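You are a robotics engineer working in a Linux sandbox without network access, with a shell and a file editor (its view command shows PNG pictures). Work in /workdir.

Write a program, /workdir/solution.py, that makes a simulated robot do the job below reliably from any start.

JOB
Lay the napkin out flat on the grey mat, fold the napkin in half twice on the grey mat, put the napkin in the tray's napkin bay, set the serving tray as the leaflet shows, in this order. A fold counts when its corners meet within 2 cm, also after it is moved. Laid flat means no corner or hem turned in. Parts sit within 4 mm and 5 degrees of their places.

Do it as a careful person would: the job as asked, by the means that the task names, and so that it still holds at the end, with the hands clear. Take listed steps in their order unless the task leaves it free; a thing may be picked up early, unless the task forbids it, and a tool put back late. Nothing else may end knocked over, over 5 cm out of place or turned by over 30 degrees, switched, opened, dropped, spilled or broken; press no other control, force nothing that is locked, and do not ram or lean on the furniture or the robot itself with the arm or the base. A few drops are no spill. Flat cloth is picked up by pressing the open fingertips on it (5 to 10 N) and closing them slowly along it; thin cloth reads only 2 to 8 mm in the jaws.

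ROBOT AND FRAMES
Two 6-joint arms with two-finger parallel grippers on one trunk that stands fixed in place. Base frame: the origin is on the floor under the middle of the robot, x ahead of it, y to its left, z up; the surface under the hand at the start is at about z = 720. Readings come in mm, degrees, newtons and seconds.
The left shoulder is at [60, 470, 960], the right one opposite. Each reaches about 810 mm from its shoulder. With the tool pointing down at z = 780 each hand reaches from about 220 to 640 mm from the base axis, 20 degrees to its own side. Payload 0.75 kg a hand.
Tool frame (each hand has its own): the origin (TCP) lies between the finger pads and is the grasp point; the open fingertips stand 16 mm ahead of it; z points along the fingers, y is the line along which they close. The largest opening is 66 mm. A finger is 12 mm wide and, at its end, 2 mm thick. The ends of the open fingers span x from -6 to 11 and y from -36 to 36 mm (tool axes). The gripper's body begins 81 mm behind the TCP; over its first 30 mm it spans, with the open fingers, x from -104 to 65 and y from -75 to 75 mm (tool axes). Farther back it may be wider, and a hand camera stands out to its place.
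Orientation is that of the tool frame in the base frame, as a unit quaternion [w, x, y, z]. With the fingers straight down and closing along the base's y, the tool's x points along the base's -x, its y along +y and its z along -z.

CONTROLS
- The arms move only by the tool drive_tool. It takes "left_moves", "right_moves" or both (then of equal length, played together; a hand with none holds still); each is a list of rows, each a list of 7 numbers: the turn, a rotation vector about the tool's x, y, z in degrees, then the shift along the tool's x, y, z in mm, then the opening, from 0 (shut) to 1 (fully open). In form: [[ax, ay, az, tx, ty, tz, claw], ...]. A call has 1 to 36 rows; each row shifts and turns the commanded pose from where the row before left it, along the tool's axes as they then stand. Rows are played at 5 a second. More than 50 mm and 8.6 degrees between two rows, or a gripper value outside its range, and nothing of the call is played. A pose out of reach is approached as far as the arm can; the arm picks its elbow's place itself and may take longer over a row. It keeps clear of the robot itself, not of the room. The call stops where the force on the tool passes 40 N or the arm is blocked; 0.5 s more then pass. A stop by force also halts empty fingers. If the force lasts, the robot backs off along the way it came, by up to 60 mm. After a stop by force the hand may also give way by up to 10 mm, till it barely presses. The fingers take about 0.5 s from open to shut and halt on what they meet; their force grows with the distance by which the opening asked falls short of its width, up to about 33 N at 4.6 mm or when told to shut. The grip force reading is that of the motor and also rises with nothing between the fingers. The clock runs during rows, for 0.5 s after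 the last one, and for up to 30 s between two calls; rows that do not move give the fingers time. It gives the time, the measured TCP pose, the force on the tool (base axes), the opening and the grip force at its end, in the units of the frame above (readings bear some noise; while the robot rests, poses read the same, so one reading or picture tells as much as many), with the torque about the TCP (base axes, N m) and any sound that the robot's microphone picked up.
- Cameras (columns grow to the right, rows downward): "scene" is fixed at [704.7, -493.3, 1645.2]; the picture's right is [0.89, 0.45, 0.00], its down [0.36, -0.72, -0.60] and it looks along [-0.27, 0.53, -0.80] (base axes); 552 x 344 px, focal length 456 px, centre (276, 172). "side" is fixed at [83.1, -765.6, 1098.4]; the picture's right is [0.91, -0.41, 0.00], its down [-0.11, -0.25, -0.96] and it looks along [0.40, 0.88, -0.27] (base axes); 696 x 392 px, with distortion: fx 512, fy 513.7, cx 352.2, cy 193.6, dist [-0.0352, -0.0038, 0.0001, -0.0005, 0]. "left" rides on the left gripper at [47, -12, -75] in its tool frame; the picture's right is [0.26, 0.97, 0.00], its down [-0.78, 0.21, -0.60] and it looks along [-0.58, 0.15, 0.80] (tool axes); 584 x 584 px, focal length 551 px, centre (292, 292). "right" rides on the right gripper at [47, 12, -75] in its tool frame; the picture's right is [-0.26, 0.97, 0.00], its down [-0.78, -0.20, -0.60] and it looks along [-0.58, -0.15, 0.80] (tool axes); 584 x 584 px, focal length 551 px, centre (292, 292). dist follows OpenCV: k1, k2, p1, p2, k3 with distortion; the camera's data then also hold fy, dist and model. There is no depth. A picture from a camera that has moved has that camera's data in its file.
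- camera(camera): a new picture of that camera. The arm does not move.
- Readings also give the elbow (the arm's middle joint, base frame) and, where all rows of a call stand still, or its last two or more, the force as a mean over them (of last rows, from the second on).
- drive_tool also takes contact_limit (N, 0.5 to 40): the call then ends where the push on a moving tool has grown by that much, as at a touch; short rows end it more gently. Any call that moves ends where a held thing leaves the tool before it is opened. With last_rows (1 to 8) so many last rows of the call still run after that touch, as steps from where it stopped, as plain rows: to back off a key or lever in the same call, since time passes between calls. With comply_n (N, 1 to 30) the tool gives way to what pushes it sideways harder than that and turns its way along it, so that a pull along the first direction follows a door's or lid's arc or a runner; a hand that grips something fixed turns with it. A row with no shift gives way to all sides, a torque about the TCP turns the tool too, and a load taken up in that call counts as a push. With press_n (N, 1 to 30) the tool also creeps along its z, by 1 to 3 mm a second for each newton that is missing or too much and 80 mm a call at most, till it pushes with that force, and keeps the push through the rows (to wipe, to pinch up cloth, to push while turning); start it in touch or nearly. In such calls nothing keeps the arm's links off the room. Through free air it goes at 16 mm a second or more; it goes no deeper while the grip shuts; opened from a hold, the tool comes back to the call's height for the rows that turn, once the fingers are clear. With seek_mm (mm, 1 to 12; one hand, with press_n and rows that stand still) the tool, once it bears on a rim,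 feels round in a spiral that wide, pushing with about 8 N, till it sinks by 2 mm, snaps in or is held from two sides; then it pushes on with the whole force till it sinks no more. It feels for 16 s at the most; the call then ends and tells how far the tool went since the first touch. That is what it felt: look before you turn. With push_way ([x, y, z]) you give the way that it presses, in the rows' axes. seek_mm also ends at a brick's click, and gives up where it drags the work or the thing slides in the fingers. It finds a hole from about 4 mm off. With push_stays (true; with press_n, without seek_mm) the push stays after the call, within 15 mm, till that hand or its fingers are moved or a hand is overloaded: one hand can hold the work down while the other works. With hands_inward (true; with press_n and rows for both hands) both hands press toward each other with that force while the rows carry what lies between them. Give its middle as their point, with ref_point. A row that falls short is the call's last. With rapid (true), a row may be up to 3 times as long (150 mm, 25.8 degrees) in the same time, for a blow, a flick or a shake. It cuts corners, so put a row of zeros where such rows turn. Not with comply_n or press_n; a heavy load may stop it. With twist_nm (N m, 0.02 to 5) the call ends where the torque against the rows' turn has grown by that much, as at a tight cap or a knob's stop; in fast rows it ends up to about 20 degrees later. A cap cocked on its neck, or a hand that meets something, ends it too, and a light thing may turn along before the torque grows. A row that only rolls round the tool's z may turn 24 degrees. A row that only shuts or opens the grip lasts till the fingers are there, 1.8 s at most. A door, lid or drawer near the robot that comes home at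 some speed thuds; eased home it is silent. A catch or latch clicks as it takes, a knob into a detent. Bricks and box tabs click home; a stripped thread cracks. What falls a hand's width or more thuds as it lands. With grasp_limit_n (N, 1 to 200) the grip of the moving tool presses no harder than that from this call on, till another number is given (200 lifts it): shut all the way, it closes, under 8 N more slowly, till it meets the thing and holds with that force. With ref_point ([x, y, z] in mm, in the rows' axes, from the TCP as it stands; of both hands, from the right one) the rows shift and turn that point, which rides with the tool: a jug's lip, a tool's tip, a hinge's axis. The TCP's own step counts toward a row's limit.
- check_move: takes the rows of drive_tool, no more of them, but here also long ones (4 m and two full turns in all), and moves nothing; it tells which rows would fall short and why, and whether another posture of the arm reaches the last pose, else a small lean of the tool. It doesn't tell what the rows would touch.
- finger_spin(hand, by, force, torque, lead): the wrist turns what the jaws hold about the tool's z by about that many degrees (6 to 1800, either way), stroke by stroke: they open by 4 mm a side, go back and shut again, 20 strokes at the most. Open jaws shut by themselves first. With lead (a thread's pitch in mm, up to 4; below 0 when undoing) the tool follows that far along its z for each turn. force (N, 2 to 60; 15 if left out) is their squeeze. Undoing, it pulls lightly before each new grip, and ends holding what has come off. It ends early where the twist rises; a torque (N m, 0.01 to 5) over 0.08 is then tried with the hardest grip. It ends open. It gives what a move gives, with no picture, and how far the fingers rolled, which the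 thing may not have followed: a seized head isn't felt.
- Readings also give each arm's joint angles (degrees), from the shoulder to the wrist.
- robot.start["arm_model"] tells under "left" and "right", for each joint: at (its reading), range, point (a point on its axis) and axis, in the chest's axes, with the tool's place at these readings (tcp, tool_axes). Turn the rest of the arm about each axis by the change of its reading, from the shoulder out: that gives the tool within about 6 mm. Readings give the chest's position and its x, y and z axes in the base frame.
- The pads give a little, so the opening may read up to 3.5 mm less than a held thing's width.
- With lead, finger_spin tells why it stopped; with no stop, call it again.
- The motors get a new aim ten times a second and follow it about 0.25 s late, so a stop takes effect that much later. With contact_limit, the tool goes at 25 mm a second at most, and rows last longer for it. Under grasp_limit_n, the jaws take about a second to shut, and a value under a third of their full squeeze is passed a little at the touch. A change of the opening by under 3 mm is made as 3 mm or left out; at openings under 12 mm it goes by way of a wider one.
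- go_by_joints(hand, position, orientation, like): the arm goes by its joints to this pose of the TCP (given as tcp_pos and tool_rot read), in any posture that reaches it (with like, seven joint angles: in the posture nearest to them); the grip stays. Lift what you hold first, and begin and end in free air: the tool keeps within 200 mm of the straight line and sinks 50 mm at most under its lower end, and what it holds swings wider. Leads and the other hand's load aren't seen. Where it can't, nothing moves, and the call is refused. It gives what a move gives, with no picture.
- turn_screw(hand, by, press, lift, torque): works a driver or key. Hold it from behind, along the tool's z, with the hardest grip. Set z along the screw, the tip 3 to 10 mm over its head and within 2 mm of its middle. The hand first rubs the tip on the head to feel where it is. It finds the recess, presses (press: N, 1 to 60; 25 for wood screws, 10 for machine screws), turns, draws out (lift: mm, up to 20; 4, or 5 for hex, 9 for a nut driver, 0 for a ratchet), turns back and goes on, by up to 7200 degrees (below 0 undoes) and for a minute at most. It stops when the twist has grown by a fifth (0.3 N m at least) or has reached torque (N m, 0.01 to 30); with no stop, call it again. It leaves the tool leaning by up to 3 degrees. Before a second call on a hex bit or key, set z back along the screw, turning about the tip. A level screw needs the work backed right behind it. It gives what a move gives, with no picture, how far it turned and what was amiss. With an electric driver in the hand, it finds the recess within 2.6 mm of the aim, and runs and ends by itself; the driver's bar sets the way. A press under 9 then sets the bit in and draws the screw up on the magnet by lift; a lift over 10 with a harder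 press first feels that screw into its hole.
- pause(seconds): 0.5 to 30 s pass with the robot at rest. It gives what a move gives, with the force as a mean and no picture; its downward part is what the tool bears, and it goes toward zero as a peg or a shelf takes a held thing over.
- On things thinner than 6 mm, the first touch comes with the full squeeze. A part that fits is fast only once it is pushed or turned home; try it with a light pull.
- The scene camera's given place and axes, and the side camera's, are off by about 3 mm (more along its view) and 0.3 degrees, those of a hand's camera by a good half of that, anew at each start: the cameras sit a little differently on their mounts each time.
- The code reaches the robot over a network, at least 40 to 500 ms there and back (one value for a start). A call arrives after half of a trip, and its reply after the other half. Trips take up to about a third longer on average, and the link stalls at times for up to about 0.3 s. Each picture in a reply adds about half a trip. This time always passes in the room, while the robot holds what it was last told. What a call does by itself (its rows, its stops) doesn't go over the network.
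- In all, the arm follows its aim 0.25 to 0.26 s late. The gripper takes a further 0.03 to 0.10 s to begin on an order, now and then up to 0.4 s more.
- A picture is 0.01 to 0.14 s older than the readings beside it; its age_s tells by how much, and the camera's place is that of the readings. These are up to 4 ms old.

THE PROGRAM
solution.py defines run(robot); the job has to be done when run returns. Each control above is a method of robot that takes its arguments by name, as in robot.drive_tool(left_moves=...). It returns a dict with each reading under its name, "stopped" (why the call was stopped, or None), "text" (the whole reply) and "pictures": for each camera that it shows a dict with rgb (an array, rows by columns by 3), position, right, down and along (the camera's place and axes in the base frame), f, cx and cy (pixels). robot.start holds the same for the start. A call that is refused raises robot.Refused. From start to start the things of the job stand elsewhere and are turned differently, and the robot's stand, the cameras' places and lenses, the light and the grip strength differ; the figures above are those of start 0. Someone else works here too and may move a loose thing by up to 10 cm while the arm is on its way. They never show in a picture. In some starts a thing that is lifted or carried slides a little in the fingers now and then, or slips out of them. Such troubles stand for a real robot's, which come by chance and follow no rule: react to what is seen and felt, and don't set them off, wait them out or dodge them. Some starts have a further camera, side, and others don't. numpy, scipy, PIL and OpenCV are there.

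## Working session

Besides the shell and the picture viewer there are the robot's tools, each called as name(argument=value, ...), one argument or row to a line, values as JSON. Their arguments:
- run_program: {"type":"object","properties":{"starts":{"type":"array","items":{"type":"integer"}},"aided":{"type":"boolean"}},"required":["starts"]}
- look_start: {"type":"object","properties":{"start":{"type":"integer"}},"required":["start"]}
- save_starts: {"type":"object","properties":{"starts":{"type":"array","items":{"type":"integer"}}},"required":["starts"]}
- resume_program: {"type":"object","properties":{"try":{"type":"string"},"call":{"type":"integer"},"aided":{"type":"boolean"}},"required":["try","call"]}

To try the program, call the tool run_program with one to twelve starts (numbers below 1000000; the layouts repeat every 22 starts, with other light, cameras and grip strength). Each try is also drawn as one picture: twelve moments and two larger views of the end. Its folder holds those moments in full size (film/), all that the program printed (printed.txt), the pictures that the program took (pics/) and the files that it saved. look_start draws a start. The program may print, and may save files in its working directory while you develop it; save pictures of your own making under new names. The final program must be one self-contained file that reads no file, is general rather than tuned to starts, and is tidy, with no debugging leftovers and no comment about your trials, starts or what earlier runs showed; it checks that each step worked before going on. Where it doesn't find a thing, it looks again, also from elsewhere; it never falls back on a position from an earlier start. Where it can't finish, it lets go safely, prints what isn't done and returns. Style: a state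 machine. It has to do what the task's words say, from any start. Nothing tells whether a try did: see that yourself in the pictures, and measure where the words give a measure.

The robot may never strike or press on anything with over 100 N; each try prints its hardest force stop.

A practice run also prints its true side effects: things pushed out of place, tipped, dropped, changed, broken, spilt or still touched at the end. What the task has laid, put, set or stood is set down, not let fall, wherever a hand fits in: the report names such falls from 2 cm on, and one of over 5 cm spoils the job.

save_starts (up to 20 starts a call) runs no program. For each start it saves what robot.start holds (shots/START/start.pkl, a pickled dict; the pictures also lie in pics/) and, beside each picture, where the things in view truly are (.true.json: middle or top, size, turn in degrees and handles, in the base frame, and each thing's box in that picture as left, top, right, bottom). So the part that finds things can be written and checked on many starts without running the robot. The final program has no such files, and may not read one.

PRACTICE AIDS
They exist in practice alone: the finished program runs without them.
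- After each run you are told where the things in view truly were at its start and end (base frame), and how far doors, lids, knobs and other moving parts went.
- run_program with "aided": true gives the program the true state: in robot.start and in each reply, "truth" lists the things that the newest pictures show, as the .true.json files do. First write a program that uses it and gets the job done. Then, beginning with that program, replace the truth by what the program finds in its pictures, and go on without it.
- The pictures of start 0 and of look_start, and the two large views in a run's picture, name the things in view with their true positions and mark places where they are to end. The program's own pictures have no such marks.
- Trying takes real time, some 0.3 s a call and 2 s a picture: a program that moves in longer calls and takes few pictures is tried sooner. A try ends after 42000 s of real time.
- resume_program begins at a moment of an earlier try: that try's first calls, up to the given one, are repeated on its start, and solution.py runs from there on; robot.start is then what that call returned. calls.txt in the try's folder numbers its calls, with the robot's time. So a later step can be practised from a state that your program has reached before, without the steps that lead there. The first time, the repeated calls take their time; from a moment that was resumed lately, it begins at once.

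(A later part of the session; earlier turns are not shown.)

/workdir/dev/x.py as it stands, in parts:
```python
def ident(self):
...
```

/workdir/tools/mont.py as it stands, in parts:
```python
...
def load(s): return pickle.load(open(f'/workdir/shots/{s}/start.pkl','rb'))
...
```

run_program(
  starts=[0,5,27],
)

```text
start 0: the program ran to its end; ended at 66 s after 32 calls; force stops 0; side effects: none; picture: runs/171_start0/film.png
truly, at the start (base frame, mm): napkin middle [333.0, 119.0, 747.0], its own corners [[267.0, 235.0, 727.0], [263.0, 62.0, 727.0], [325.0, 111.0, 797.0], [442.0, 194.0, 727.0]], 21% lying open; grey mat top [468.0, 520.0, 720.0], turned -90.0 degrees; serving tray middle [363.0, 120.0, 730.0], turned -102.0 degrees; oil cruet middle [547.0, -129.0, 767.0], turned -163.0 degrees; yellow stopper middle [545.0, -200.0, 733.0], turned -137.0 degrees; salt pot middle [290.0, -90.0, 743.0], turned 93.0 degrees; blue lid middle [442.0, -228.0, 732.0], turned -61.0 degrees; oregano pot middle [417.0, -126.0, 743.0], turned -5.0 degrees; green lid middle [299.0, -188.0, 732.0], turned -81.0 degrees; pepper pot middle [219.0, -120.0, 743.0], turned 157.0 degrees; black lid middle [228.0, -198.0, 732.0], turned -110.0 degrees; caper jar middle [393.0, -375.0, 753.0], turned -90.0 degrees; olive oil tin middle [262.0, -375.0, 740.0], turned 0.0 degrees; sea salt box middle [483.0, -370.0, 740.0], turned -86.0 degrees; tray leaflet middle [732.0, -8.0, 853.0], turned -90.0 degrees
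truly, at the end (base frame, mm): napkin middle [333.0, 119.0, 747.0], its own corners [[267.0, 235.0, 727.0], [263.0, 62.0, 727.0], [325.0, 111.0, 797.0], [442.0, 194.0, 727.0]], 21% lying open; grey mat top [468.0, 520.0, 720.0], turned -90.0 degrees; serving tray middle [363.0, 120.0, 730.0], turned -102.0 degrees; oil cruet middle [547.0, -129.0, 767.0], turned -163.0 degrees; yellow stopper middle [545.0, -200.0, 733.0], turned -137.0 degrees; salt pot middle [290.0, -90.0, 743.0], turned 93.0 degrees; blue lid middle [442.0, -228.0, 732.0], turned -61.0 degrees; oregano pot middle [417.0, -126.0, 743.0], turned -5.0 degrees; green lid middle [299.0, -188.0, 732.0], turned -81.0 degrees; pepper pot middle [219.0, -120.0, 743.0], turned 157.0 degrees; black lid middle [228.0, -198.0, 732.0], turned -110.0 degrees; caper jar middle [393.0, -375.0, 753.0], turned -90.0 degrees; sea salt box middle [483.0, -370.0, 740.0], turned -86.0 degrees; shipping label middle [543.0, -495.0, 795.0], turned -90.0 degrees; olive oil tin middle [262.0, -375.0, 740.0], turned 0.0 degrees; label feeder middle [569.0, -495.0, 757.0], turned -90.0 degrees

start 5: the program ran to its end; ended at 60 s after 32 calls; force stops 0; side effects: none; picture: runs/171_start5/film.png
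truly, at the start (base frame, mm): napkin middle [413.0, 162.0, 747.0], its own corners [[318.0, 256.0, 727.0], [360.0, 88.0, 727.0], [408.0, 152.0, 797.0], [498.0, 263.0, 727.0]], 21% lying open; grey mat top [568.0, 520.0, 720.0], turned -90.0 degrees; tray's napkin bay top [402.0, 168.0, 726.0], turned -87.0 degrees; serving tray middle [442.0, 171.0, 730.0], turned -87.0 degrees; oil cruet middle [634.0, -120.0, 767.0], turned 153.0 degrees; yellow stopper middle [432.0, -130.0, 733.0], turned -69.0 degrees; salt pot middle [583.0, -38.0, 743.0], turned 175.0 degrees; blue lid middle [636.0, -201.0, 732.0], turned 127.0 degrees; oregano pot middle [492.0, -119.0, 743.0], turned -176.0 degrees; green lid middle [548.0, -208.0, 732.0], turned 102.0 degrees; pepper pot middle [337.0, -48.0, 743.0], turned -107.0 degrees; black lid middle [348.0, -145.0, 732.0], turned -71.0 degrees; olive oil tin middle [362.0, -375.0, 740.0], turned 0.0 degrees; caper jar middle [493.0, -375.0, 753.0], turned -90.0 degrees
truly, at the end (base frame, mm): napkin middle [413.0, 162.0, 747.0], its own corners [[318.0, 256.0, 727.0], [360.0, 88.0, 727.0], [408.0, 152.0, 797.0], [498.0, 263.0, 727.0]], 21% lying open; grey mat top [568.0, 520.0, 720.0], turned -90.0 degrees; tray's napkin bay top [402.0, 168.0, 726.0], turned -87.0 degrees; serving tray middle [442.0, 171.0, 730.0], turned -87.0 degrees; oil cruet middle [634.0, -120.0, 767.0], turned 153.0 degrees; yellow stopper middle [432.0, -130.0, 733.0], turned -69.0 degrees; salt pot middle [583.0, -38.0, 743.0], turned 175.0 degrees; blue lid middle [636.0, -201.0, 732.0], turned 127.0 degrees; oregano pot middle [492.0, -119.0, 743.0], turned -176.0 degrees; green lid middle [548.0, -208.0, 732.0], turned 102.0 degrees; pepper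 pot middle [337.0, -48.0, 743.0], turned -107.0 degrees; black lid middle [348.0, -145.0, 732.0], turned -71.0 degrees; olive oil tin middle [362.0, -375.0, 740.0], turned 0.0 degrees; caper jar middle [493.0, -375.0, 753.0], turned -90.0 degrees; sea salt box middle [583.0, -370.0, 740.0], turned -86.0 degrees; brown carton left wall middle [418.0, -540.0, 728.0], turned to 2.0 degrees (shut 90.0, open 0.0)
truly, parts that move: brown carton left wall turns from 90 (shut) to 0 (open) degrees: 2 at the start, 2 to 2 on the way, 2 at the end; brown carton front bottom flap turns from 90 (shut) to 0 (open) degrees: 0 at the start, 0 to 0 on the way, 0 at the end

start 27: the program ran to its end; ended at 72 s after 32 calls; force stops 0; side effects: none; picture: runs/171_start27/film.png
truly, at the start (base frame, mm): napkin middle [413.0, 162.0, 747.0], its own corners [[318.0, 256.0, 727.0], [360.0, 88.0, 727.0], [408.0, 152.0, 797.0], [498.0, 263.0, 727.0]], 21% lying open; grey mat top [568.0, 520.0, 720.0], turned -90.0 degrees; tray's napkin bay top [402.0, 169.0, 726.0], turned -87.0 degrees; serving tray middle [442.0, 171.0, 730.0], turned -87.0 degrees; oil cruet middle [634.0, -120.0, 767.0], turned 153.0 degrees; yellow stopper middle [432.0, -130.0, 733.0], turned -69.0 degrees; salt pot middle [583.0, -38.0, 743.0], turned 175.0 degrees; blue lid middle [636.0, -200.0, 732.0], turned 127.0 degrees; oregano pot middle [492.0, -119.0, 743.0], turned -176.0 degrees; green lid middle [548.0, -208.0, 732.0], turned 102.0 degrees; pepper pot middle [337.0, -48.0, 743.0], turned -107.0 degrees; black lid middle [348.0, -145.0, 732.0], turned -71.0 degrees; olive oil tin middle [362.0, -375.0, 740.0], turned 0.0 degrees; caper jar middle [493.0,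 -375.0, 753.0], turned -90.0 degrees; sea salt box middle [583.0, -370.0, 740.0], turned -86.0 degrees
truly, at the end (base frame, mm): napkin middle [413.0, 162.0, 747.0], its own corners [[318.0, 256.0, 727.0], [360.0, 88.0, 727.0], [408.0, 152.0, 797.0], [498.0, 263.0, 727.0]], 21% lying open; grey mat top [568.0, 520.0, 720.0], turned -90.0 degrees; tray's napkin bay top [402.0, 169.0, 726.0], turned -87.0 degrees; serving tray middle [442.0, 171.0, 730.0], turned -87.0 degrees; oil cruet middle [634.0, -120.0, 767.0], turned 153.0 degrees; yellow stopper middle [432.0, -130.0, 733.0], turned -69.0 degrees; salt pot middle [583.0, -38.0, 743.0], turned 175.0 degrees; blue lid middle [636.0, -200.0, 732.0], turned 127.0 degrees; oregano pot middle [492.0, -119.0, 743.0], turned -176.0 degrees; green lid middle [548.0, -208.0, 732.0], turned 102.0 degrees; pepper pot middle [337.0, -48.0, 743.0], turned -107.0 degrees; black lid middle [348.0, -145.0, 732.0], turned -71.0 degrees; olive oil tin middle [362.0, -375.0, 740.0], turned 0.0 degrees; caper jar middle [493.0, -375.0, 753.0], turned -90.0 degrees; sea salt box middle [583.0, -370.0, 740.0], turned -86.0 degrees; brown carton left wall middle [418.0, -540.0, 728.0], turned to 2.0 degrees (shut 90.0, open 0.0)
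truly, parts that move: brown carton left wall turns from 90 (shut) to 0 (open) degrees: 2 at the start, 2 to 2 on the way, 2 at the end; brown carton left bottom flap turns from 90 (shut) to 0 (open) degrees: 0 at the start, 0 to 0 on the way, 0 at the end; brown carton front bottom flap turns from 90 (shut) to 0 (open) degrees: 0 at the start, 0 to 0 on the way, 0 at the end
```

```bash
cd /workdir; cat > tools/idn.py <<'E'
import pickle,numpy as np
np.set_printoptions(suppress=True,precision=2,linewidth=200)
for s in (0,5,27):
    D=pickle.load(open(f'runs/171_start{s}/ident.pkl','rb'))
    for name in('left','right'):
        for spot in dict.fromkeys(d[1] for d in D):
            E=[d for d in D if d[0]==name and d[1]==spot][1:]
            sg=np.array([d[3] for d in E]);lag=np.array([d[5] for d in E]);mv=np.array([d[4] for d in E])
            ok=np.abs(mv)>0.25
            p=np.array([lag[(sg[:,j]>0)&ok[:,j],j].mean() for j in range(6)]);m=np.array([lag[(sg[:,j]<0)&ok[:,j],j].mean() for j in range(6)])
            res=np.where(ok,lag-np.where(sg>0,p,m),0)
            print(s,name[0],spot,'half',(p-m)/2,'mid',(p+m)/2,'res',np.abs(res).max(0))
D=pickle.load(open(f'runs/171_start0/ident.pkl','rb'))
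for d in D[:14:2]: print(d[2],d[3],d[4],d[5],d[7])
E
python3 tools/idn.py
```

```text
0 l (400, 300, 900) half [0.11 0.69 0.36 0.08 0.17 0.21] mid [-0.13 -0.19  0.04 -0.5  -0.04  0.2 ] res [0.05 0.06 0.23 0.08 0.43 0.22]
0 l (560, 130, 880) half [0.05 0.92 0.29 0.29 0.31 0.23] mid [-0.01 -0.72  0.38 -0.73 -0.32  0.71] res [0.08 0.13 0.25 0.64 0.57 0.51]
0 l (300, 400, 900) half [0.16 0.51 0.4  0.16 0.25 0.25] mid [ 0.09 -0.13 -0.   -0.64  0.14  0.27] res [0.2  0.1  0.1  0.13 0.07 0.37]
0 l (420, 330, 1150) half [-0.05  0.42  0.36  0.29  0.23 -0.11] mid [ 0.65  0.03 -0.25 -1.69 -0.21  1.46] res [0.15 0.12 0.22 0.57 0.27 0.84]
0 r (400, 300, 900) half [ 0.09  0.69  0.51  0.08  0.24 -0.01] mid [-0.01 -0.11  0.05 -0.63 -0.23  0.55] res [0.11 0.15 0.1  0.31 0.22 0.43]
0 r (560, 130, 880) half [ 0.09  0.9   0.4   0.16  0.28 -0.09] mid [-0.04 -0.52  0.16 -0.7  -0.44  0.63] res [0.11 0.08 0.18 0.74 0.17 0.62]
0 r (300, 400, 900) half [ 0.05  0.5   0.45  0.16  0.25 -0.01] mid [ 0.2  -0.12  0.02 -0.67 -0.08  0.73] res [0.2  0.15 0.16 0.24 0.11 0.37]
0 r (420, 330, 1150) half [0.1  0.42 0.41 0.27 0.16 0.32] mid [ 0.83  0.06 -0.27 -2.24 -0.09  1.76] res [0.24 0.12 0.09 0.49 0.38 0.36]
5 l (400, 300, 900) half [0.23 0.71 0.29 0.21 0.31 0.12] mid [ 0.01 -0.13  0.02 -0.1  -0.21 -0.04] res [0.29 0.11 0.39 0.36 0.4  0.46]
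5 l (560, 130, 880) half [0.14 0.86 0.43 0.22 0.33 0.08] mid [ 0.04 -0.58  0.18 -0.15 -0.53  0.21] res [0.15 0.43 0.27 0.52 0.27 0.56]
5 l (300, 400, 900) half [0.13 0.56 0.43 0.19 0.25 0.18] mid [ 0.06 -0.08 -0.13 -0.43  0.13  0.23] res [0.47 0.15 0.2  0.17 0.12 0.42]
5 l (420, 330, 1150) half [ 0.07  0.46  0.51  0.14  0.13 -0.48] mid [ 0.43  0.07 -0.33 -0.97  0.04  0.93] res [0.3  0.14 0.26 0.83 0.17 0.2 ]
5 r (400, 300, 900) half [0.17 0.61 0.31 0.07 0.31 0.17] mid [ 0.16  0.02 -0.18 -0.91 -0.01  0.85] res [0.11 0.27 0.28 0.12 0.39 0.17]
5 r (560, 130, 880) half [0.08 0.99 0.29 0.57 0.18 0.21] mid [ 0.05 -0.34  0.14 -1.31 -0.39  1.25] res [0.21 0.15 0.7  1.29 0.5  1.61]
5 r (300, 400, 900) half [0.21 0.5  0.52 0.22 0.37 0.29] mid [ 0.3   0.08 -0.25 -0.89  0.24  0.81] res [0.29 0.18 0.26 0.1  0.43 0.24]
5 r (420, 330, 1150) half [0.23 0.58 0.38 0.4  0.24 0.41] mid [ 0.85  0.44 -0.42 -1.95 -0.19  1.32] res [0.32 0.34 0.38 0.96 0.19 0.84]
27 l (400, 300, 900) half [0.15 0.66 0.43 0.14 0.23 0.05] mid [-0.02 -0.24  0.1  -0.3  -0.14  0.19] res [0.25 0.08 0.12 0.3  0.07 0.18]
27 l (560, 130, 880) half [ 0.11  0.9   0.41  0.07  0.14 -0.08] mid [-0.   -0.58  0.1   0.2  -0.32 -0.24] res [0.03 0.16 0.28 0.23 0.27 0.44]
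27 l (300, 400, 900) half [0.11 0.57 0.4  0.08 0.39 0.21] mid [ 0.17 -0.17  0.05 -0.41  0.06  0.2 ] res [0.07 0.23 0.26 0.18 0.07 0.36]
27 l (420, 330, 1150) half [0.06 0.47 0.46 0.15 0.41 0.06] mid [ 0.46  0.06 -0.37 -1.05 -0.01  0.94] res [0.11 0.03 0.17 0.38 0.35 0.39]
27 r (400, 300, 900) half [0.19 0.63 0.37 0.03 0.08 0.22] mid [ 0.03 -0.01 -0.12 -0.79  0.02  0.45] res [0.13 0.08 0.21 0.19 0.09 0.27]
27 r (560, 130, 880) half [ 0.09  0.85  0.39  0.35  0.12 -0.14] mid [ 0.01 -0.33 -0.12 -0.75 -0.42  0.49] res [0.07 0.13 0.32 0.29 0.25 0.56]
27 r (300, 400, 900) half [0.22 0.44 0.5  0.13 0.31 0.04] mid [ 0.27  0.15 -0.1  -0.8  -0.04  0.82] res [0.15 0.11 0.12 0.07 0.18 0.29]
27 r (420, 330, 1150) half [0.06 0.39 0.46 0.48 0.3  0.08] mid [ 0.56  0.19 -0.35 -1.57 -0.25  1.02] res [0.32 0.21 0.15 0.44 0.12 0.56]
8 [1. 1. 1. 1. 1. 1.] [2.4 2.7 2.7 2.5 1.9 2.3] [ 0.04  0.31  0.48 -0.39  0.14  0.39] [1.7 0.  2.8]
3 [-1. -1. -1. -1. -1. -1.] [-2.3 -1.3 -1.9 -2.4 -2.  -2.1] [-0.27 -0.93 -0.31 -0.58 -0.31 -0.11] [ 1.  -1.6 -2.7]
8 [1. 1. 1. 1. 1. 1.] [2.3 1.2 2.1 2.5 1.8 2. ] [ 0.02  0.46  0.2  -0.47  0.53  0.43] [-0.1 -0.7  1.2]
3 [-1  1  1  1 -1 -1] [-2.3  2.5  2.6  2.4 -2.2 -2.3] [-0.18  0.56  0.36 -0.34 -0.11  0.21] [0.  0.  3.8]
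8 [ 1  1 -1 -1  1 -1] [ 2.4  2.8 -2.2 -2.3  2.6 -2.3] [-0.05  0.5  -0.27 -0.58  0.07 -0.14] [-5.4  2.6  1.2]
3 [-1  1 -1 -1  1  1] [-2.4  2.5 -2.4 -2.6  2.4  2.1] [-0.28  0.48 -0.38 -0.57  0.24  0.39] [-5.6  1.9  0.4]
8 [-1 -1  1  1  1  1] [-2.6 -1.3  1.7  2.5  3.   2.5] [-0.22 -0.84  0.63 -0.45 -0.29  0.41] [ 6.1 -3.7 -3.8]
```

```bash
cd /workdir; cat src/f_cloth.py
```

```text
# ------------------------------------------------------ handling the napkin

CLOTH = TABLE + 1       # where the fingertips meet flat cloth


class NapkinSteps:
    """The states that take the napkin from a heap to the tray's bay. Each returns the next one."""

    def look_down(self, spot, height=500.0, level=CLOTH, beyond=-np.inf, wide=False):
        """See the lying napkin from above: all of it that lies to the left of beyond."""
        arm, spot, views = self.left, at(spot, TABLE), []
        spots = [spot + heading(arm.azimuth(spot) + side) * 100 for side in (-90, 90)] if wide else [spot]
        while len(views) < len(spots):
            self.body.go(arm, arm.overlooking(spots[len(views)], height), speed=230)
            _D.tag = 'down'  #D
            views.append(self.body.view(arm))
            if len(views) == len(spots):
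                napkin = Lying(views, level)
                hidden = napkin.hidden[napkin.hidden[:, 1] > beyond]
                if len(hidden) > 4 and len(views) < 6:
                    spots.append(at(hidden[np.argmax(norm(hidden[:, None] - spots).min(1))], TABLE))
        self.napkin_place = napkin.frame.middle
        nap('   seen', False); log('   views', len(views), 'share', round(napkin.share, 2), 'size', napkin.frame.size, 'yaw', round(napkin.frame.yaw, 1), 'at', napkin.frame.middle[:2])  #D
        return napkin

    def look_round(self, arm, grip, level, distance):
        """See the lower end of the hanging napkin from three sides."""
        target = at(grip, level)
        stops = {angle: arm.sighting(target - heading(arm.azimuth(target) + angle) * distance, target)
                 for angle in range(-80, 81, 5)}
        stops = {angle: stop for angle, stop in stops.items() if stop and (90 if level > 1000 else 240) < stop[0][0] < 560}
        if not stops:
            raise Trouble("the hanging napkin cannot be looked at")
        least, most = min(stops) + 40, max(stops) - 40
        middle = np.clip(0, least, most) if least < most else (least + most) / 2
        views = []
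        for angle in (middle - 40, middle, middle + 40):
            self.body.go(arm, stops[min(stops, key=lambda other: abs(other - angle))], speed=240)
            _D.tag = 'round!'  #D
            views.append(self.body.view(arm))
        hanging = Hanging(views, grip)
        nap('   hang', False); log('   grip', grip, 'tip', hanging.tip, hanging.sure)  #D
        return hanging

    def rest(self, arm):
        return arm.aim((260, 300 * arm.side, 1050), 30, opening=JAW)

    def lift_napkin(self):
        """Pinch the napkin where it sticks out farthest, which is at a corner or near one."""
        body, left = self.body, self.left
        body.go(self.right, self.rest(self.right), speed=230)
        napkin = self.look_down(self.napkin_place, 420, BAY_FLOOR + 3)
        spots, middle = napkin.points[napkin.depth(napkin.points) > 16], napkin.points.mean(0)
        awkward = ((self.bay.margin(spots) < 32) & (self.tray.margin(spots) > -40) | (spots[:, 0] < 250)
                   | (norm((spots - left.shoulder)[:, :2]) > 660) | (norm(spots - self.missed) < 40))
        scores = (norm(spots - middle) if self.wanted is None else -norm(spots - self.wanted)) - 1000 * awkward
        spot = spots[scores.argmax()]
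        if napkin.share > 0.6:
            # Held a little beside a corner, the napkin hangs with its side corners apart.
            spot = spots[np.argmax(scores - 1000 * (norm(spots - spot) < O('beside', 25)))]
        floor = BAY_FLOOR if self.bay.margin(spot) > 0 else TRAY_TOP if self.tray.margin(spot) > 0 else TABLE
        spot = self.missed = at(spot, floor + 1)
        body.pinch(left, spot, left.standing(spot, left.handy(spot, bearing(spot - middle))), 40, within=5)
        self.missed, self.wanted = np.zeros(3), None
        body.go(left, left.aim(at(spot, TABLE + 120), 15), left.aim(at(middle, TABLE + 450), 60))
        self.napkin_place = np.array([360.0, 100.0, TABLE])
        return "take_hem"

    def hands(self):
        """The hand that holds the napkin, and the other one."""
        for arm in self.body.arms:
            if arm.holds:
                return arm, self.body.other(arm)
        raise Trouble("the napkin slipped from the hand")

    def pass_tip(self):
        """Let the napkin hang from one hand, and take its lowest tip, a corner, with the other."""
        body = self.body
        holder, taker = self.hands()
        side = holder.side
        high = np.array([320.0, 130.0 * side, 1400.0 if holder is self.left else 1560.0])
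        body.move({holder: [holder.aim(high, 80)], taker: [self.rest(taker)]})
        hanging = self.look_round(taker, holder.place, 1100, 340)
        if not (1050 < hanging.tip[2] < 1150 and hanging.sure):
            body.go(holder, holder.aim(at(high, min(1570, high[2] + 1100 - hanging.tip[2])), 80))
            hanging = self.look_round(taker, holder.place, 1110, 340)
        spot = hanging.tip + np.clip(hanging.section(15)[0] - hanging.tip, -8, 15) * [0.7, 0.7, 1]
        half = hanging.section(27)[1]
        R = min((taker.nearest_attitude(spot - 25 * UP, 155, roll) for roll in (0, -30, 30, -55, 55)),
                key=lambda axes: max(abs(axes[:, 1] @ half), 12))
        log('   half', half, 'across', round(abs(R[:, 1] @ half)))  #D
        self.close_on(taker, spot - R[:, 2] * 3, R, R[:, 2] * 60 + 10 * UP)
        length, low, high = holder.place[2] - taker.place[2], taker.place, np.array([340.0, 40.0 * side, 1410.0])
        body.move({holder: [holder.aim(low + length * np.array([0, 0.65 * side, 0.4]), 60),
                            holder.aim(high + length * np.array([0, 0.6 * side, -0.55]), 50)],
                   taker: [taker.aim(low + [0, -20 * side, 40], 110), taker.aim(high, 90)]})
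        body.grip(holder, JAW)
        body.go(holder, holder.aim(holder.place + [-30, 100 * side, -60], 50))
        return "take_hem"

    def close_on(self, arm, grip, R, way):
        """Come along a way to hanging cloth and close on it."""
        lean, roll, side = arm.stance(grip, R)
        before = (grip - way, R if arm.reaches(grip - way, R) else arm.nearest_attitude(grip - way, lean, roll, side), JAW)
        self.body.go(arm, before)
        _D.tag = 'near!'; self.body.view(arm)  #D
        self.body.go(arm, (grip - unit(way) * 6, R, JAW), speed=120)
        self.body.settle(arm, grip, within=3)
        _D.tag = 'at!'; self.body.view(arm)  #D
        self.body.grip(arm, 0, 2)
        show(arm, '   closed')  #D
        if not arm.holds:
            self.body.go(arm, before)
            raise Trouble("the fingers missed the hanging napkin")

    def take_hem(self):
        """With one corner in the left hand, take a hem close to the opposite corner, where it hangs singly."""
        left, right = self.left, self.right
        if self.hands()[0] is right:
            return "pass_tip"
        self.body.go(left, left.aim((340, 40, 1460), 90))
        try:
            hanging = self.look_round(right, left.place, 980, 290)
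        except Trouble:
            return "pass_tip"
        if left.place[2] - hanging.tip[2] < 1.17 * NAPKIN:
            return "pass_tip"
        middle, half = hanging.section(48)
        options = []
        for hem in (middle + half, middle - half):
            for off in range(-40, 41, 10):
                for lean in (115, 100, 85, 70):
                    yaw = bearing(middle - hem) + off
                    R = facing(yaw, lean)
                    grip = hanging.tip + (hem - hanging.tip) * O('hem_r', 0.5) + R[:, 2] * 4
                    if right.reaches(grip, R) and right.reaches(grip - R[:, 2] * 70, R):
                        awkward = max(0, abs(wrap(yaw - right.azimuth(grip) - 10)) - 30)
                        options.append((abs(off) + 0.5 * (115 - lean) + 0.6 * awkward, grip, R))
        if not options:
            raise Trouble("no hem of the hanging napkin is within reach")
        _, grip, R = min(options, key=lambda option: option[0])
        log('   section', middle, half, 'grip', grip, 'yaw', round(bearing(R[:, 2])))  #D
        self.close_on(right, grip, R, R[:, 2] * 70)
        return "lay_double"

    def lay_double(self):
        """Lay the napkin down doubled on a slant, which leaves a neighbour of the right hand's corner bare."""
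        body, left, right = self.body, self.left, self.right
        chord = min(norm(left.place - right.place), 456)
        radius = 765 + np.clip(0.75 * (self.mat.middle[1] - 520), -120, 0)
        low = np.array([330.0, 20.0, 1020.0])
        lefts = [left.aim(low + (chord - 15) * unit([0.1, 0.4, 0.9]), 80),
                 left.aim(low + [0, 40, 10] + (chord - 15) * unit([0.2, 0.9, 0.5]), 50, -50)]
        rights = [right.rolled(low, 130, -80), right.rolled(low + [0, 40, 10], 110, -90)]
        for azimuth, height, slack in ((72, 315, 0), (68.5, 265, 0), (61, 140, 0), (57, 45, 36)):
            way = heading(azimuth)
            lefts.append(left.aim(at(right.shoulder + way * (radius + chord - slack), TABLE + height), 0, azimuth - 180))
            rights.append(right.rolled(at(right.shoulder + way * radius, TABLE + max(height, 180)), 70, -90))
        body.go_both(lefts[:3], rights[:3], speed=170)
        body.wait(0.5)
        nap('hung')  #D
        body.go_both(lefts[3:], rights[3:], speed=130)
        if not left.holds or not right.holds:
            raise Trouble("the napkin slipped from a hand")
        self.bare_side = bearing(left.tips - right.tips) + 118
        body.grip(left, JAW, 2)
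        body.go(left, left.aim(left.place + [0, 30, 120]))
        return "take_neighbour"

    def take_neighbour(self):
        body, left, right = self.body, self.left, self.right
        napkin = self.look_down(right.tips + heading(self.bare_side - 63) * 240, 400, beyond=np.inf)
        corner, hems, cut = napkin.corner(self.bare_side)
        held, free = sorted(hems, key=lambda hem: -hem @ unit(right.tips - corner))
        log('   corner', corner, 'cut', round(cut), 'apart', round(norm(corner - right.tips)), 'held', round(bearing(held)), round(bearing(right.tips - corner)))  #D
        spot = corner + free * 33 + held * 14
        if (cut > 26.5 or not 0.55 < norm(corner - right.tips) / NAPKIN < 1.1 or self.tray.margin(spot) > -32
                or held @ unit(at(right.tips - corner, 0)) < 0.9):
            self.wanted = corner + heading(self.bare_side - 30) * 150
            raise Trouble("no neighbouring corner lies bare")
        try:
            body.pinch(left, spot, left.standing(spot, bearing(held)), 40, within=4)
        except Trouble:
            spot = spot + free * 8 + held * 6
            body.pinch(left, spot, left.standing(spot, bearing(held)), 50, within=4)
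        body.go(left, left.aim(left.place + 80 * UP + 20 * held, 0, bearing(held)), speed=120)
        return "lay_flat"

    def lay_flat(self):
        """Hold the napkin up by two neighbouring corners and draw it down toward the robot."""
        body, left, right = self.body, self.left, self.right
        far = right.within_reach(min(620, self.mat.middle[0] + 130), 768) + 390 * UP
        near = right.within_reach(300, 690) + 80 * UP
        back = unit(at(far - near, 0))
        across = np.cross(UP, back)

        def pair(p, lean, roll, drop=0.0):
            return left.aim(p + across * 342 - drop * UP, 0, bearing(-across)), right.rolled(p, lean, roll)

        high = pair(far + 10 * UP, 70, -165)
        body.go_both([left.aim((520, 450, 1080), 0, -100), high[0]], [right.rolled((500, 120, 1100), 70, -130), high[1]], speed=170)
        body.wait(1.5)
        nap('curtain')  #D
        body.go_both(*zip(pair(far - back * 30 - 8 * UP, 70, -165), pair(far - back * 190 - 165 * UP, 60, -160),
                          pair(near, 45, O('roll_e', -150), 25)), speed=150)
        nap('laid')  #D
        if not left.holds or not right.holds:
            raise Trouble("the napkin slipped from a hand")
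        body.grip(right, 30, 2)
        body.go(right, (right.place - right.pose[1][:, 2] * 90, right.pose[1], None))
        body.smooth_out(left, back * 14)
        body.go(right, self.rest(right), speed=230)
        self.napkin_place = near + (back + across) * NAPKIN / 2
        return "spread"

    def clear_edge(self):
        """From this y on, the mat is clear of the tray."""
        return max(self.mat.corners[:, 1].min(), self.tray.corners[:, 1].max() + 10)

    def clearance(self, outline):
        """How far an outline keeps inside the mat and off the tray."""
        return np.minimum(self.mat.margin(outline), -self.tray.margin(outline)).min(-1)

    def pull(self, napkin, way, turned=0.0):
        """Slide the lying napkin that way by its leading edge; taken off its middle line, it turns as it trails."""
        way, middle = at(way, 0), napkin.points.mean(0)
        spots = napkin.points[napkin.depth(napkin.points) > 30]
        far = np.maximum(*[norm((spots + end - self.left.shoulder)[:, :2]) for end in (0, way)])
        spots = spots[(self.tray.margin(spots) < -45) & (far < 640)]
        if not len(spots):
            raise Trouble("the napkin cannot be slid from where it lies")
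        lead = heading(bearing(way) - turned)
        spot = spots[np.argmax((spots - middle) @ lead - 2 * norm(np.cross(spots - middle, lead)))]
        swing = (1 - np.exp(-norm(way) / 300)) * wrap(bearing(way) - bearing(spot - middle))
        goal = middle + way + turn(0, 0, swing) @ (spot - middle)
        log('   pull', spot, goal - spot, 'swing', round(swing))  #D
        self.body.slide(self.left, spot, goal, self.left.azimuth((spot + goal) / 2))
        self.napkin_place = napkin.frame.middle + way

    def centre_on_mat(self, napkin, size):
        """Slide the napkin, which should have that size, clear onto the mat and about square to it."""
        frame = napkin.frame
        outline = Frame((0, 0), 0.6 * frame.yaw, size).outline * [1, 1, 0]
        middles = np.array([self.mat.place(x, y) for x in range(-140, 100, 6) for y in range(-140, 140, 6)])
        middles = middles[middles[:, 0] + outline[:, 0].min() > 235]
        scores = np.minimum(self.clearance(middles[:, None] + outline), 28) - middles[:, :2] @ [0.06, 0.03]
        self.pull(napkin, middles[scores.argmax()] - frame.middle, np.clip(-1.3 * frame.yaw, -25, 25))

    def spread(self):
        """Slide the napkin onto the mat, and away from any corner that lies tucked under."""
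        tugs = 0
        for _ in range(10):
            napkin = self.look_down(self.napkin_place, wide=True)
            if napkin.share < 0.7:
                raise Trouble("the napkin does not lie open")
            if self.clearance(napkin.outline) < 6:
                self.centre_on_mat(napkin, (NAPKIN, NAPKIN))
                continue
            corners = napkin.corners()
            lacks = NAPKIN - norm(corners - np.roll(corners, 1, 0))
            cuts = np.array([napkin.corner(napkin.frame.yaw + angle)[2] for angle in (-135, -45, 45, 135)])
            log('   sides', NAPKIN - lacks, 'cuts', np.round(cuts))  #D
            if napkin.share > 0.94 and cuts.max() < 14 and lacks.max() < 12:
                self.flat = napkin
                return "hand_over_hem"
            tugs += 1
            if tugs > 3:
                break
            worst = corners[np.argmax(cuts + np.maximum(lacks, np.roll(lacks, -1)).clip(0))]
            self.pull(napkin, unit(napkin.frame.middle - worst) * 80)
        raise Trouble("the napkin does not lie flat")

    def pinch_middle(self, spot, yaw, lean, opening, **options):
        """Pinch the napkin on its middle line, which runs between two stripes, along yaw and close by the spot."""
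        body, left = self.body, self.left
        R = left.standing(spot, yaw, lean)
        body.go(left, (spot - R[:, 2] * TIP + 50 * UP, R, JAW), speed=180)
        _D.tag = 'line!'  #D
        line = stripe_border(body.view(left), spot + UP, heading(yaw + 90)) - UP
        log('   line off', round((line - spot) @ heading(yaw + 90), 1))  #D
        body.pinch(left, line + heading(yaw + 90) * O('bias', 0), R, opening, within=O('within', 1.5), **options)
        nap('pinched')  #D
        return line

    def hand_over_hem(self):
        """Pinch the middle of the right hem and give it, doubled, to the right hand."""
        body, left, right, corners = self.body, self.left, self.right, self.flat.corners()
        hem = corners[:2].mean(0)
        crease = self.crease = unit(corners[2:].mean(0) - hem)
        yaw = bearing(crease)
        spot = self.pinch_middle(hem + crease * 14, yaw - 180, 15, 40)
        meeting = next(p for p in spot - np.outer(range(4, 500, 2), crease) if norm((p - right.shoulder)[:2]) < 766)
        raised, R = at(meeting, TABLE + 215), left.pose[1]
        grip, level, _ = right.pointing(raised - 22 * UP, yaw, 76)
        body.go_both([left.poised(at(spot, TABLE + 108), R), left.poised(at(spot, TABLE + 215), R),
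                      left.poised(raised, facing(yaw - 180, 35))],
                     [(grip - level[:, 2] * gap, level, JAW) for gap in (170, 140, 100)], speed=110)
        body.settle(left, raised - left.pose[1][:, 2] * TIP, tries=1)
        nap('offered')  #D
        self.close_on(right, left.tips - 20 * UP - level[:, 2] * 3, level, level[:, 2] * 85)
        body.grip(left, 40, 2)
        body.go(left, (left.place + crease * 40 + 60 * UP, None, JAW))
        return "pinch_hem"

    def pinch_hem(self):
        """Pinch the middle of the left hem too."""
        right = self.right
        napkin = self.look_down(right.tips + self.crease * 250, beyond=right.tips[1] + 220)
        far, near = (napkin.corner(bearing(self.crease) + angle)[0] for angle in (-40, 40))
        along, spot = unit(far - near), (far + near) / 2
        crease = np.cross(UP, along)
        log('   corners', far, near, round(norm(far - near)))  #D
        if abs(norm(far - near) - NAPKIN) > 80:
            raise Trouble("the left hem does not lie open")
        hem = napkin.outline[np.abs((napkin.outline - spot) @ along) < 18]
        self.pinch_middle(spot + crease * (np.percentile((hem - spot) @ crease, 85) - 16), bearing(crease), 0, 40)
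        return "fold_first"

    def fold_first(self):
        """Lift the napkin by the line between the hands and draw it down taut, so that the halves lie on each other."""
        body, left, right = self.body, self.left, self.right
        far, near = right.within_reach(575, 762), right.within_reach(338, 712)
        way, span, rise = unit(near - far), NAPKIN - 51, O('rise1', 10)
        crease = np.cross(way, UP)
        R = turn(0, 0, wrap(bearing(crease) - bearing(left.pose[1][:, 1]) + 90, 180)) @ left.pose[1]

        def pair(share, height):
            grip = at(far + (near - far) * share, TABLE + height)
            lean = np.interp(height, (34, 56, 80), (50, 60, 72))
            ahead = span + TIP * np.sin(np.radians(lean))
            return left.poised(grip + crease * ahead + rise * UP, R), right.pointing(grip, bearing(crease), lean)

        level = right.tips + unit(at(left.tips - right.tips, 0)) * span + rise * UP
        body.go(left, left.poised(level, left.pose[1]), speed=130)
        body.go_both([left.poised(at(level, TABLE + 205 + rise), left.pose[1]), pair(0.0, 205)[0]],
                     [right.pointing(at(right.place, TABLE + 205), bearing(self.crease), 72), pair(0.0, 205)[1]], speed=130)
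        body.wait(1.0)
        nap('hang'); log('   span', round(norm(left.tips - right.tips)), round(span), left.force, right.force, left.width, right.width)  #D
        body.go_both(*zip(*[pair(*key) for key in ((0.05, 165), (0.25, 140), (0.55, 110), (0.8, 70), (1.0, 36))]), speed=100)
        nap('laid')  #D
        if not left.holds or not right.holds:
            raise Trouble("the napkin slipped from a hand")
        body.grip(right, 30, 2)
        body.go(right, (right.place - right.pose[1][:, 2] * 70 + 30 * UP, right.pose[1], None), speed=150)
        body.go(right, self.rest(right), speed=230)
        nap('free')  #D
        body.go(left, left.poised(at(left.tips + way * 20, TABLE + 16), left.pose[1]), speed=80)
        body.let_go(left, way * 15)
        self.napkin_place, self.napkin_yaw = near + crease * NAPKIN / 2 - way * NAPKIN / 4, bearing(-way)
        return "settle_strip"

    def look_at_folded(self, size):
        """See the folded napkin, whose frame has its x axis pointing away from the last fold, and check its size."""
        napkin = self.look_down(self.napkin_place, 480, wide=size[1] > 300)
        frame = napkin.align(self.napkin_yaw)
        self.napkin_yaw = frame.yaw
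        if np.abs(frame.size - size).max() > 40:
            raise Trouble("the fold is not straight")
        return napkin

    def settle_strip(self):
        """Slide the folded strip wholly onto the mat."""
        for _ in range(3):
            napkin = self.look_at_folded((NAPKIN / 2, NAPKIN))
            if self.clearance(napkin.outline) > 6:
                nap('strip', False)  #D
                return "turn_strip"
            self.centre_on_mat(napkin, napkin.frame.size + [80, 0])
        raise Trouble("the folded strip does not lie on the mat")

    def swing(self, frame, angle, goal):
        """Turn the folded napkin by drawing one end round: that end which brings it nearest to the goal."""
        options = []
        for side in range(4):
            out, reach = heading(frame.yaw + 90 * side), frame.size[side % 2] / 2 - 34
            spot, lever = frame.middle + out * reach, reach + frame.size @ frame.size / 12 / reach
            for ahead in (0.3, 0.6, 1.0) if frame.size[side % 2] > 0.8 * frame.size.max() else ():
                pivot = spot - lever * (out - np.sign(angle) * ahead * np.cross(UP, out))
                end, middle = (pivot + turn(0, 0, angle) @ (p - pivot) for p in (spot, frame.middle))
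                outline = Frame(middle, frame.yaw + angle, frame.size).outline
                worst = min(self.clearance(outline), 10) + sum(min(p[0] - 270, 640 - norm((p - self.left.shoulder)[:2]), 0) for p in (spot, end))
                options.append((norm(middle - goal) - 6 * worst - 30 * ahead, spot, end, middle))
        _, spot, end, self.napkin_place = min(options, key=lambda option: option[0])
        log('   swing', round(angle), spot, end, 'to', self.napkin_place)  #D
        self.body.slide(self.left, spot, end, self.left.azimuth((spot + end) / 2), angle)
        self.napkin_yaw = frame.yaw + angle

    def turn_strip(self):
        """Turn and slide the strip until it points at the tray, with room to be folded toward it."""
        goal = np.array([max(self.mat.corners[:, 0].min() + 150, 420), self.clear_edge() + O('room', 335), TABLE])
        for _ in range(6):
            napkin = self.look_at_folded((NAPKIN / 2, NAPKIN))
            frame = napkin.frame
            log('   yaw', round(frame.yaw), 'goal', goal)  #D
            if abs(frame.yaw) > 12:
                self.swing(frame, -frame.yaw, goal)
            elif np.any(np.abs(frame.own(goal)) > (45, 20)):
                self.pull(napkin, goal - frame.middle)
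            else:
                self.strip = napkin
                return "fold_second"
        raise Trouble("the strip cannot be turned")

    def fold_second(self):
        """Pinch the strip's middle and carry it over the near half, which turns over under the far one."""
        body, left, corners = self.body, self.left, self.strip.corners()
        way = unit(corners[:2].sum(0) - corners[2:].sum(0))
        yaw = bearing(way) + 90
        rel('start', way)  #D
        spot = self.pinch_middle(corners.mean(0) + heading(yaw) * O('off', 0), yaw, 0, JAW, newtons=12, ridge=26)
        rel('pinched', way)  #D
        keys = O('keys', ((0, 80, 0), (70, 140, 8), (130, 150, 18), (190, 130, 28), (245, 90, 38), (280, 45, 40), (300, 14, 40)))
        stops = [left.poised(at(spot + way * run, TABLE + height), facing(yaw, 0, pitch)) for run, height, pitch in keys]
        body.go(left, *stops[:3], speed=O('speed', 100)); nap('top'); stops = stops[3:]  #D
        body.go(left, *stops, speed=O('speed', 100))
        nap('laid2')  #D
        if not left.holds:
            raise Trouble("the napkin slipped from the hand")
        body.let_go(left, way * 15)
        self.napkin_place, self.napkin_yaw = spot + way * (keys[-1][0] - 60), bearing(-way)
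        return "check_square"

    def check_square(self):
        napkin = self.square = self.look_at_folded((NAPKIN / 2, NAPKIN / 2))
        nap('square', False); rel('end', -heading(self.napkin_yaw))  #D
        return None
```

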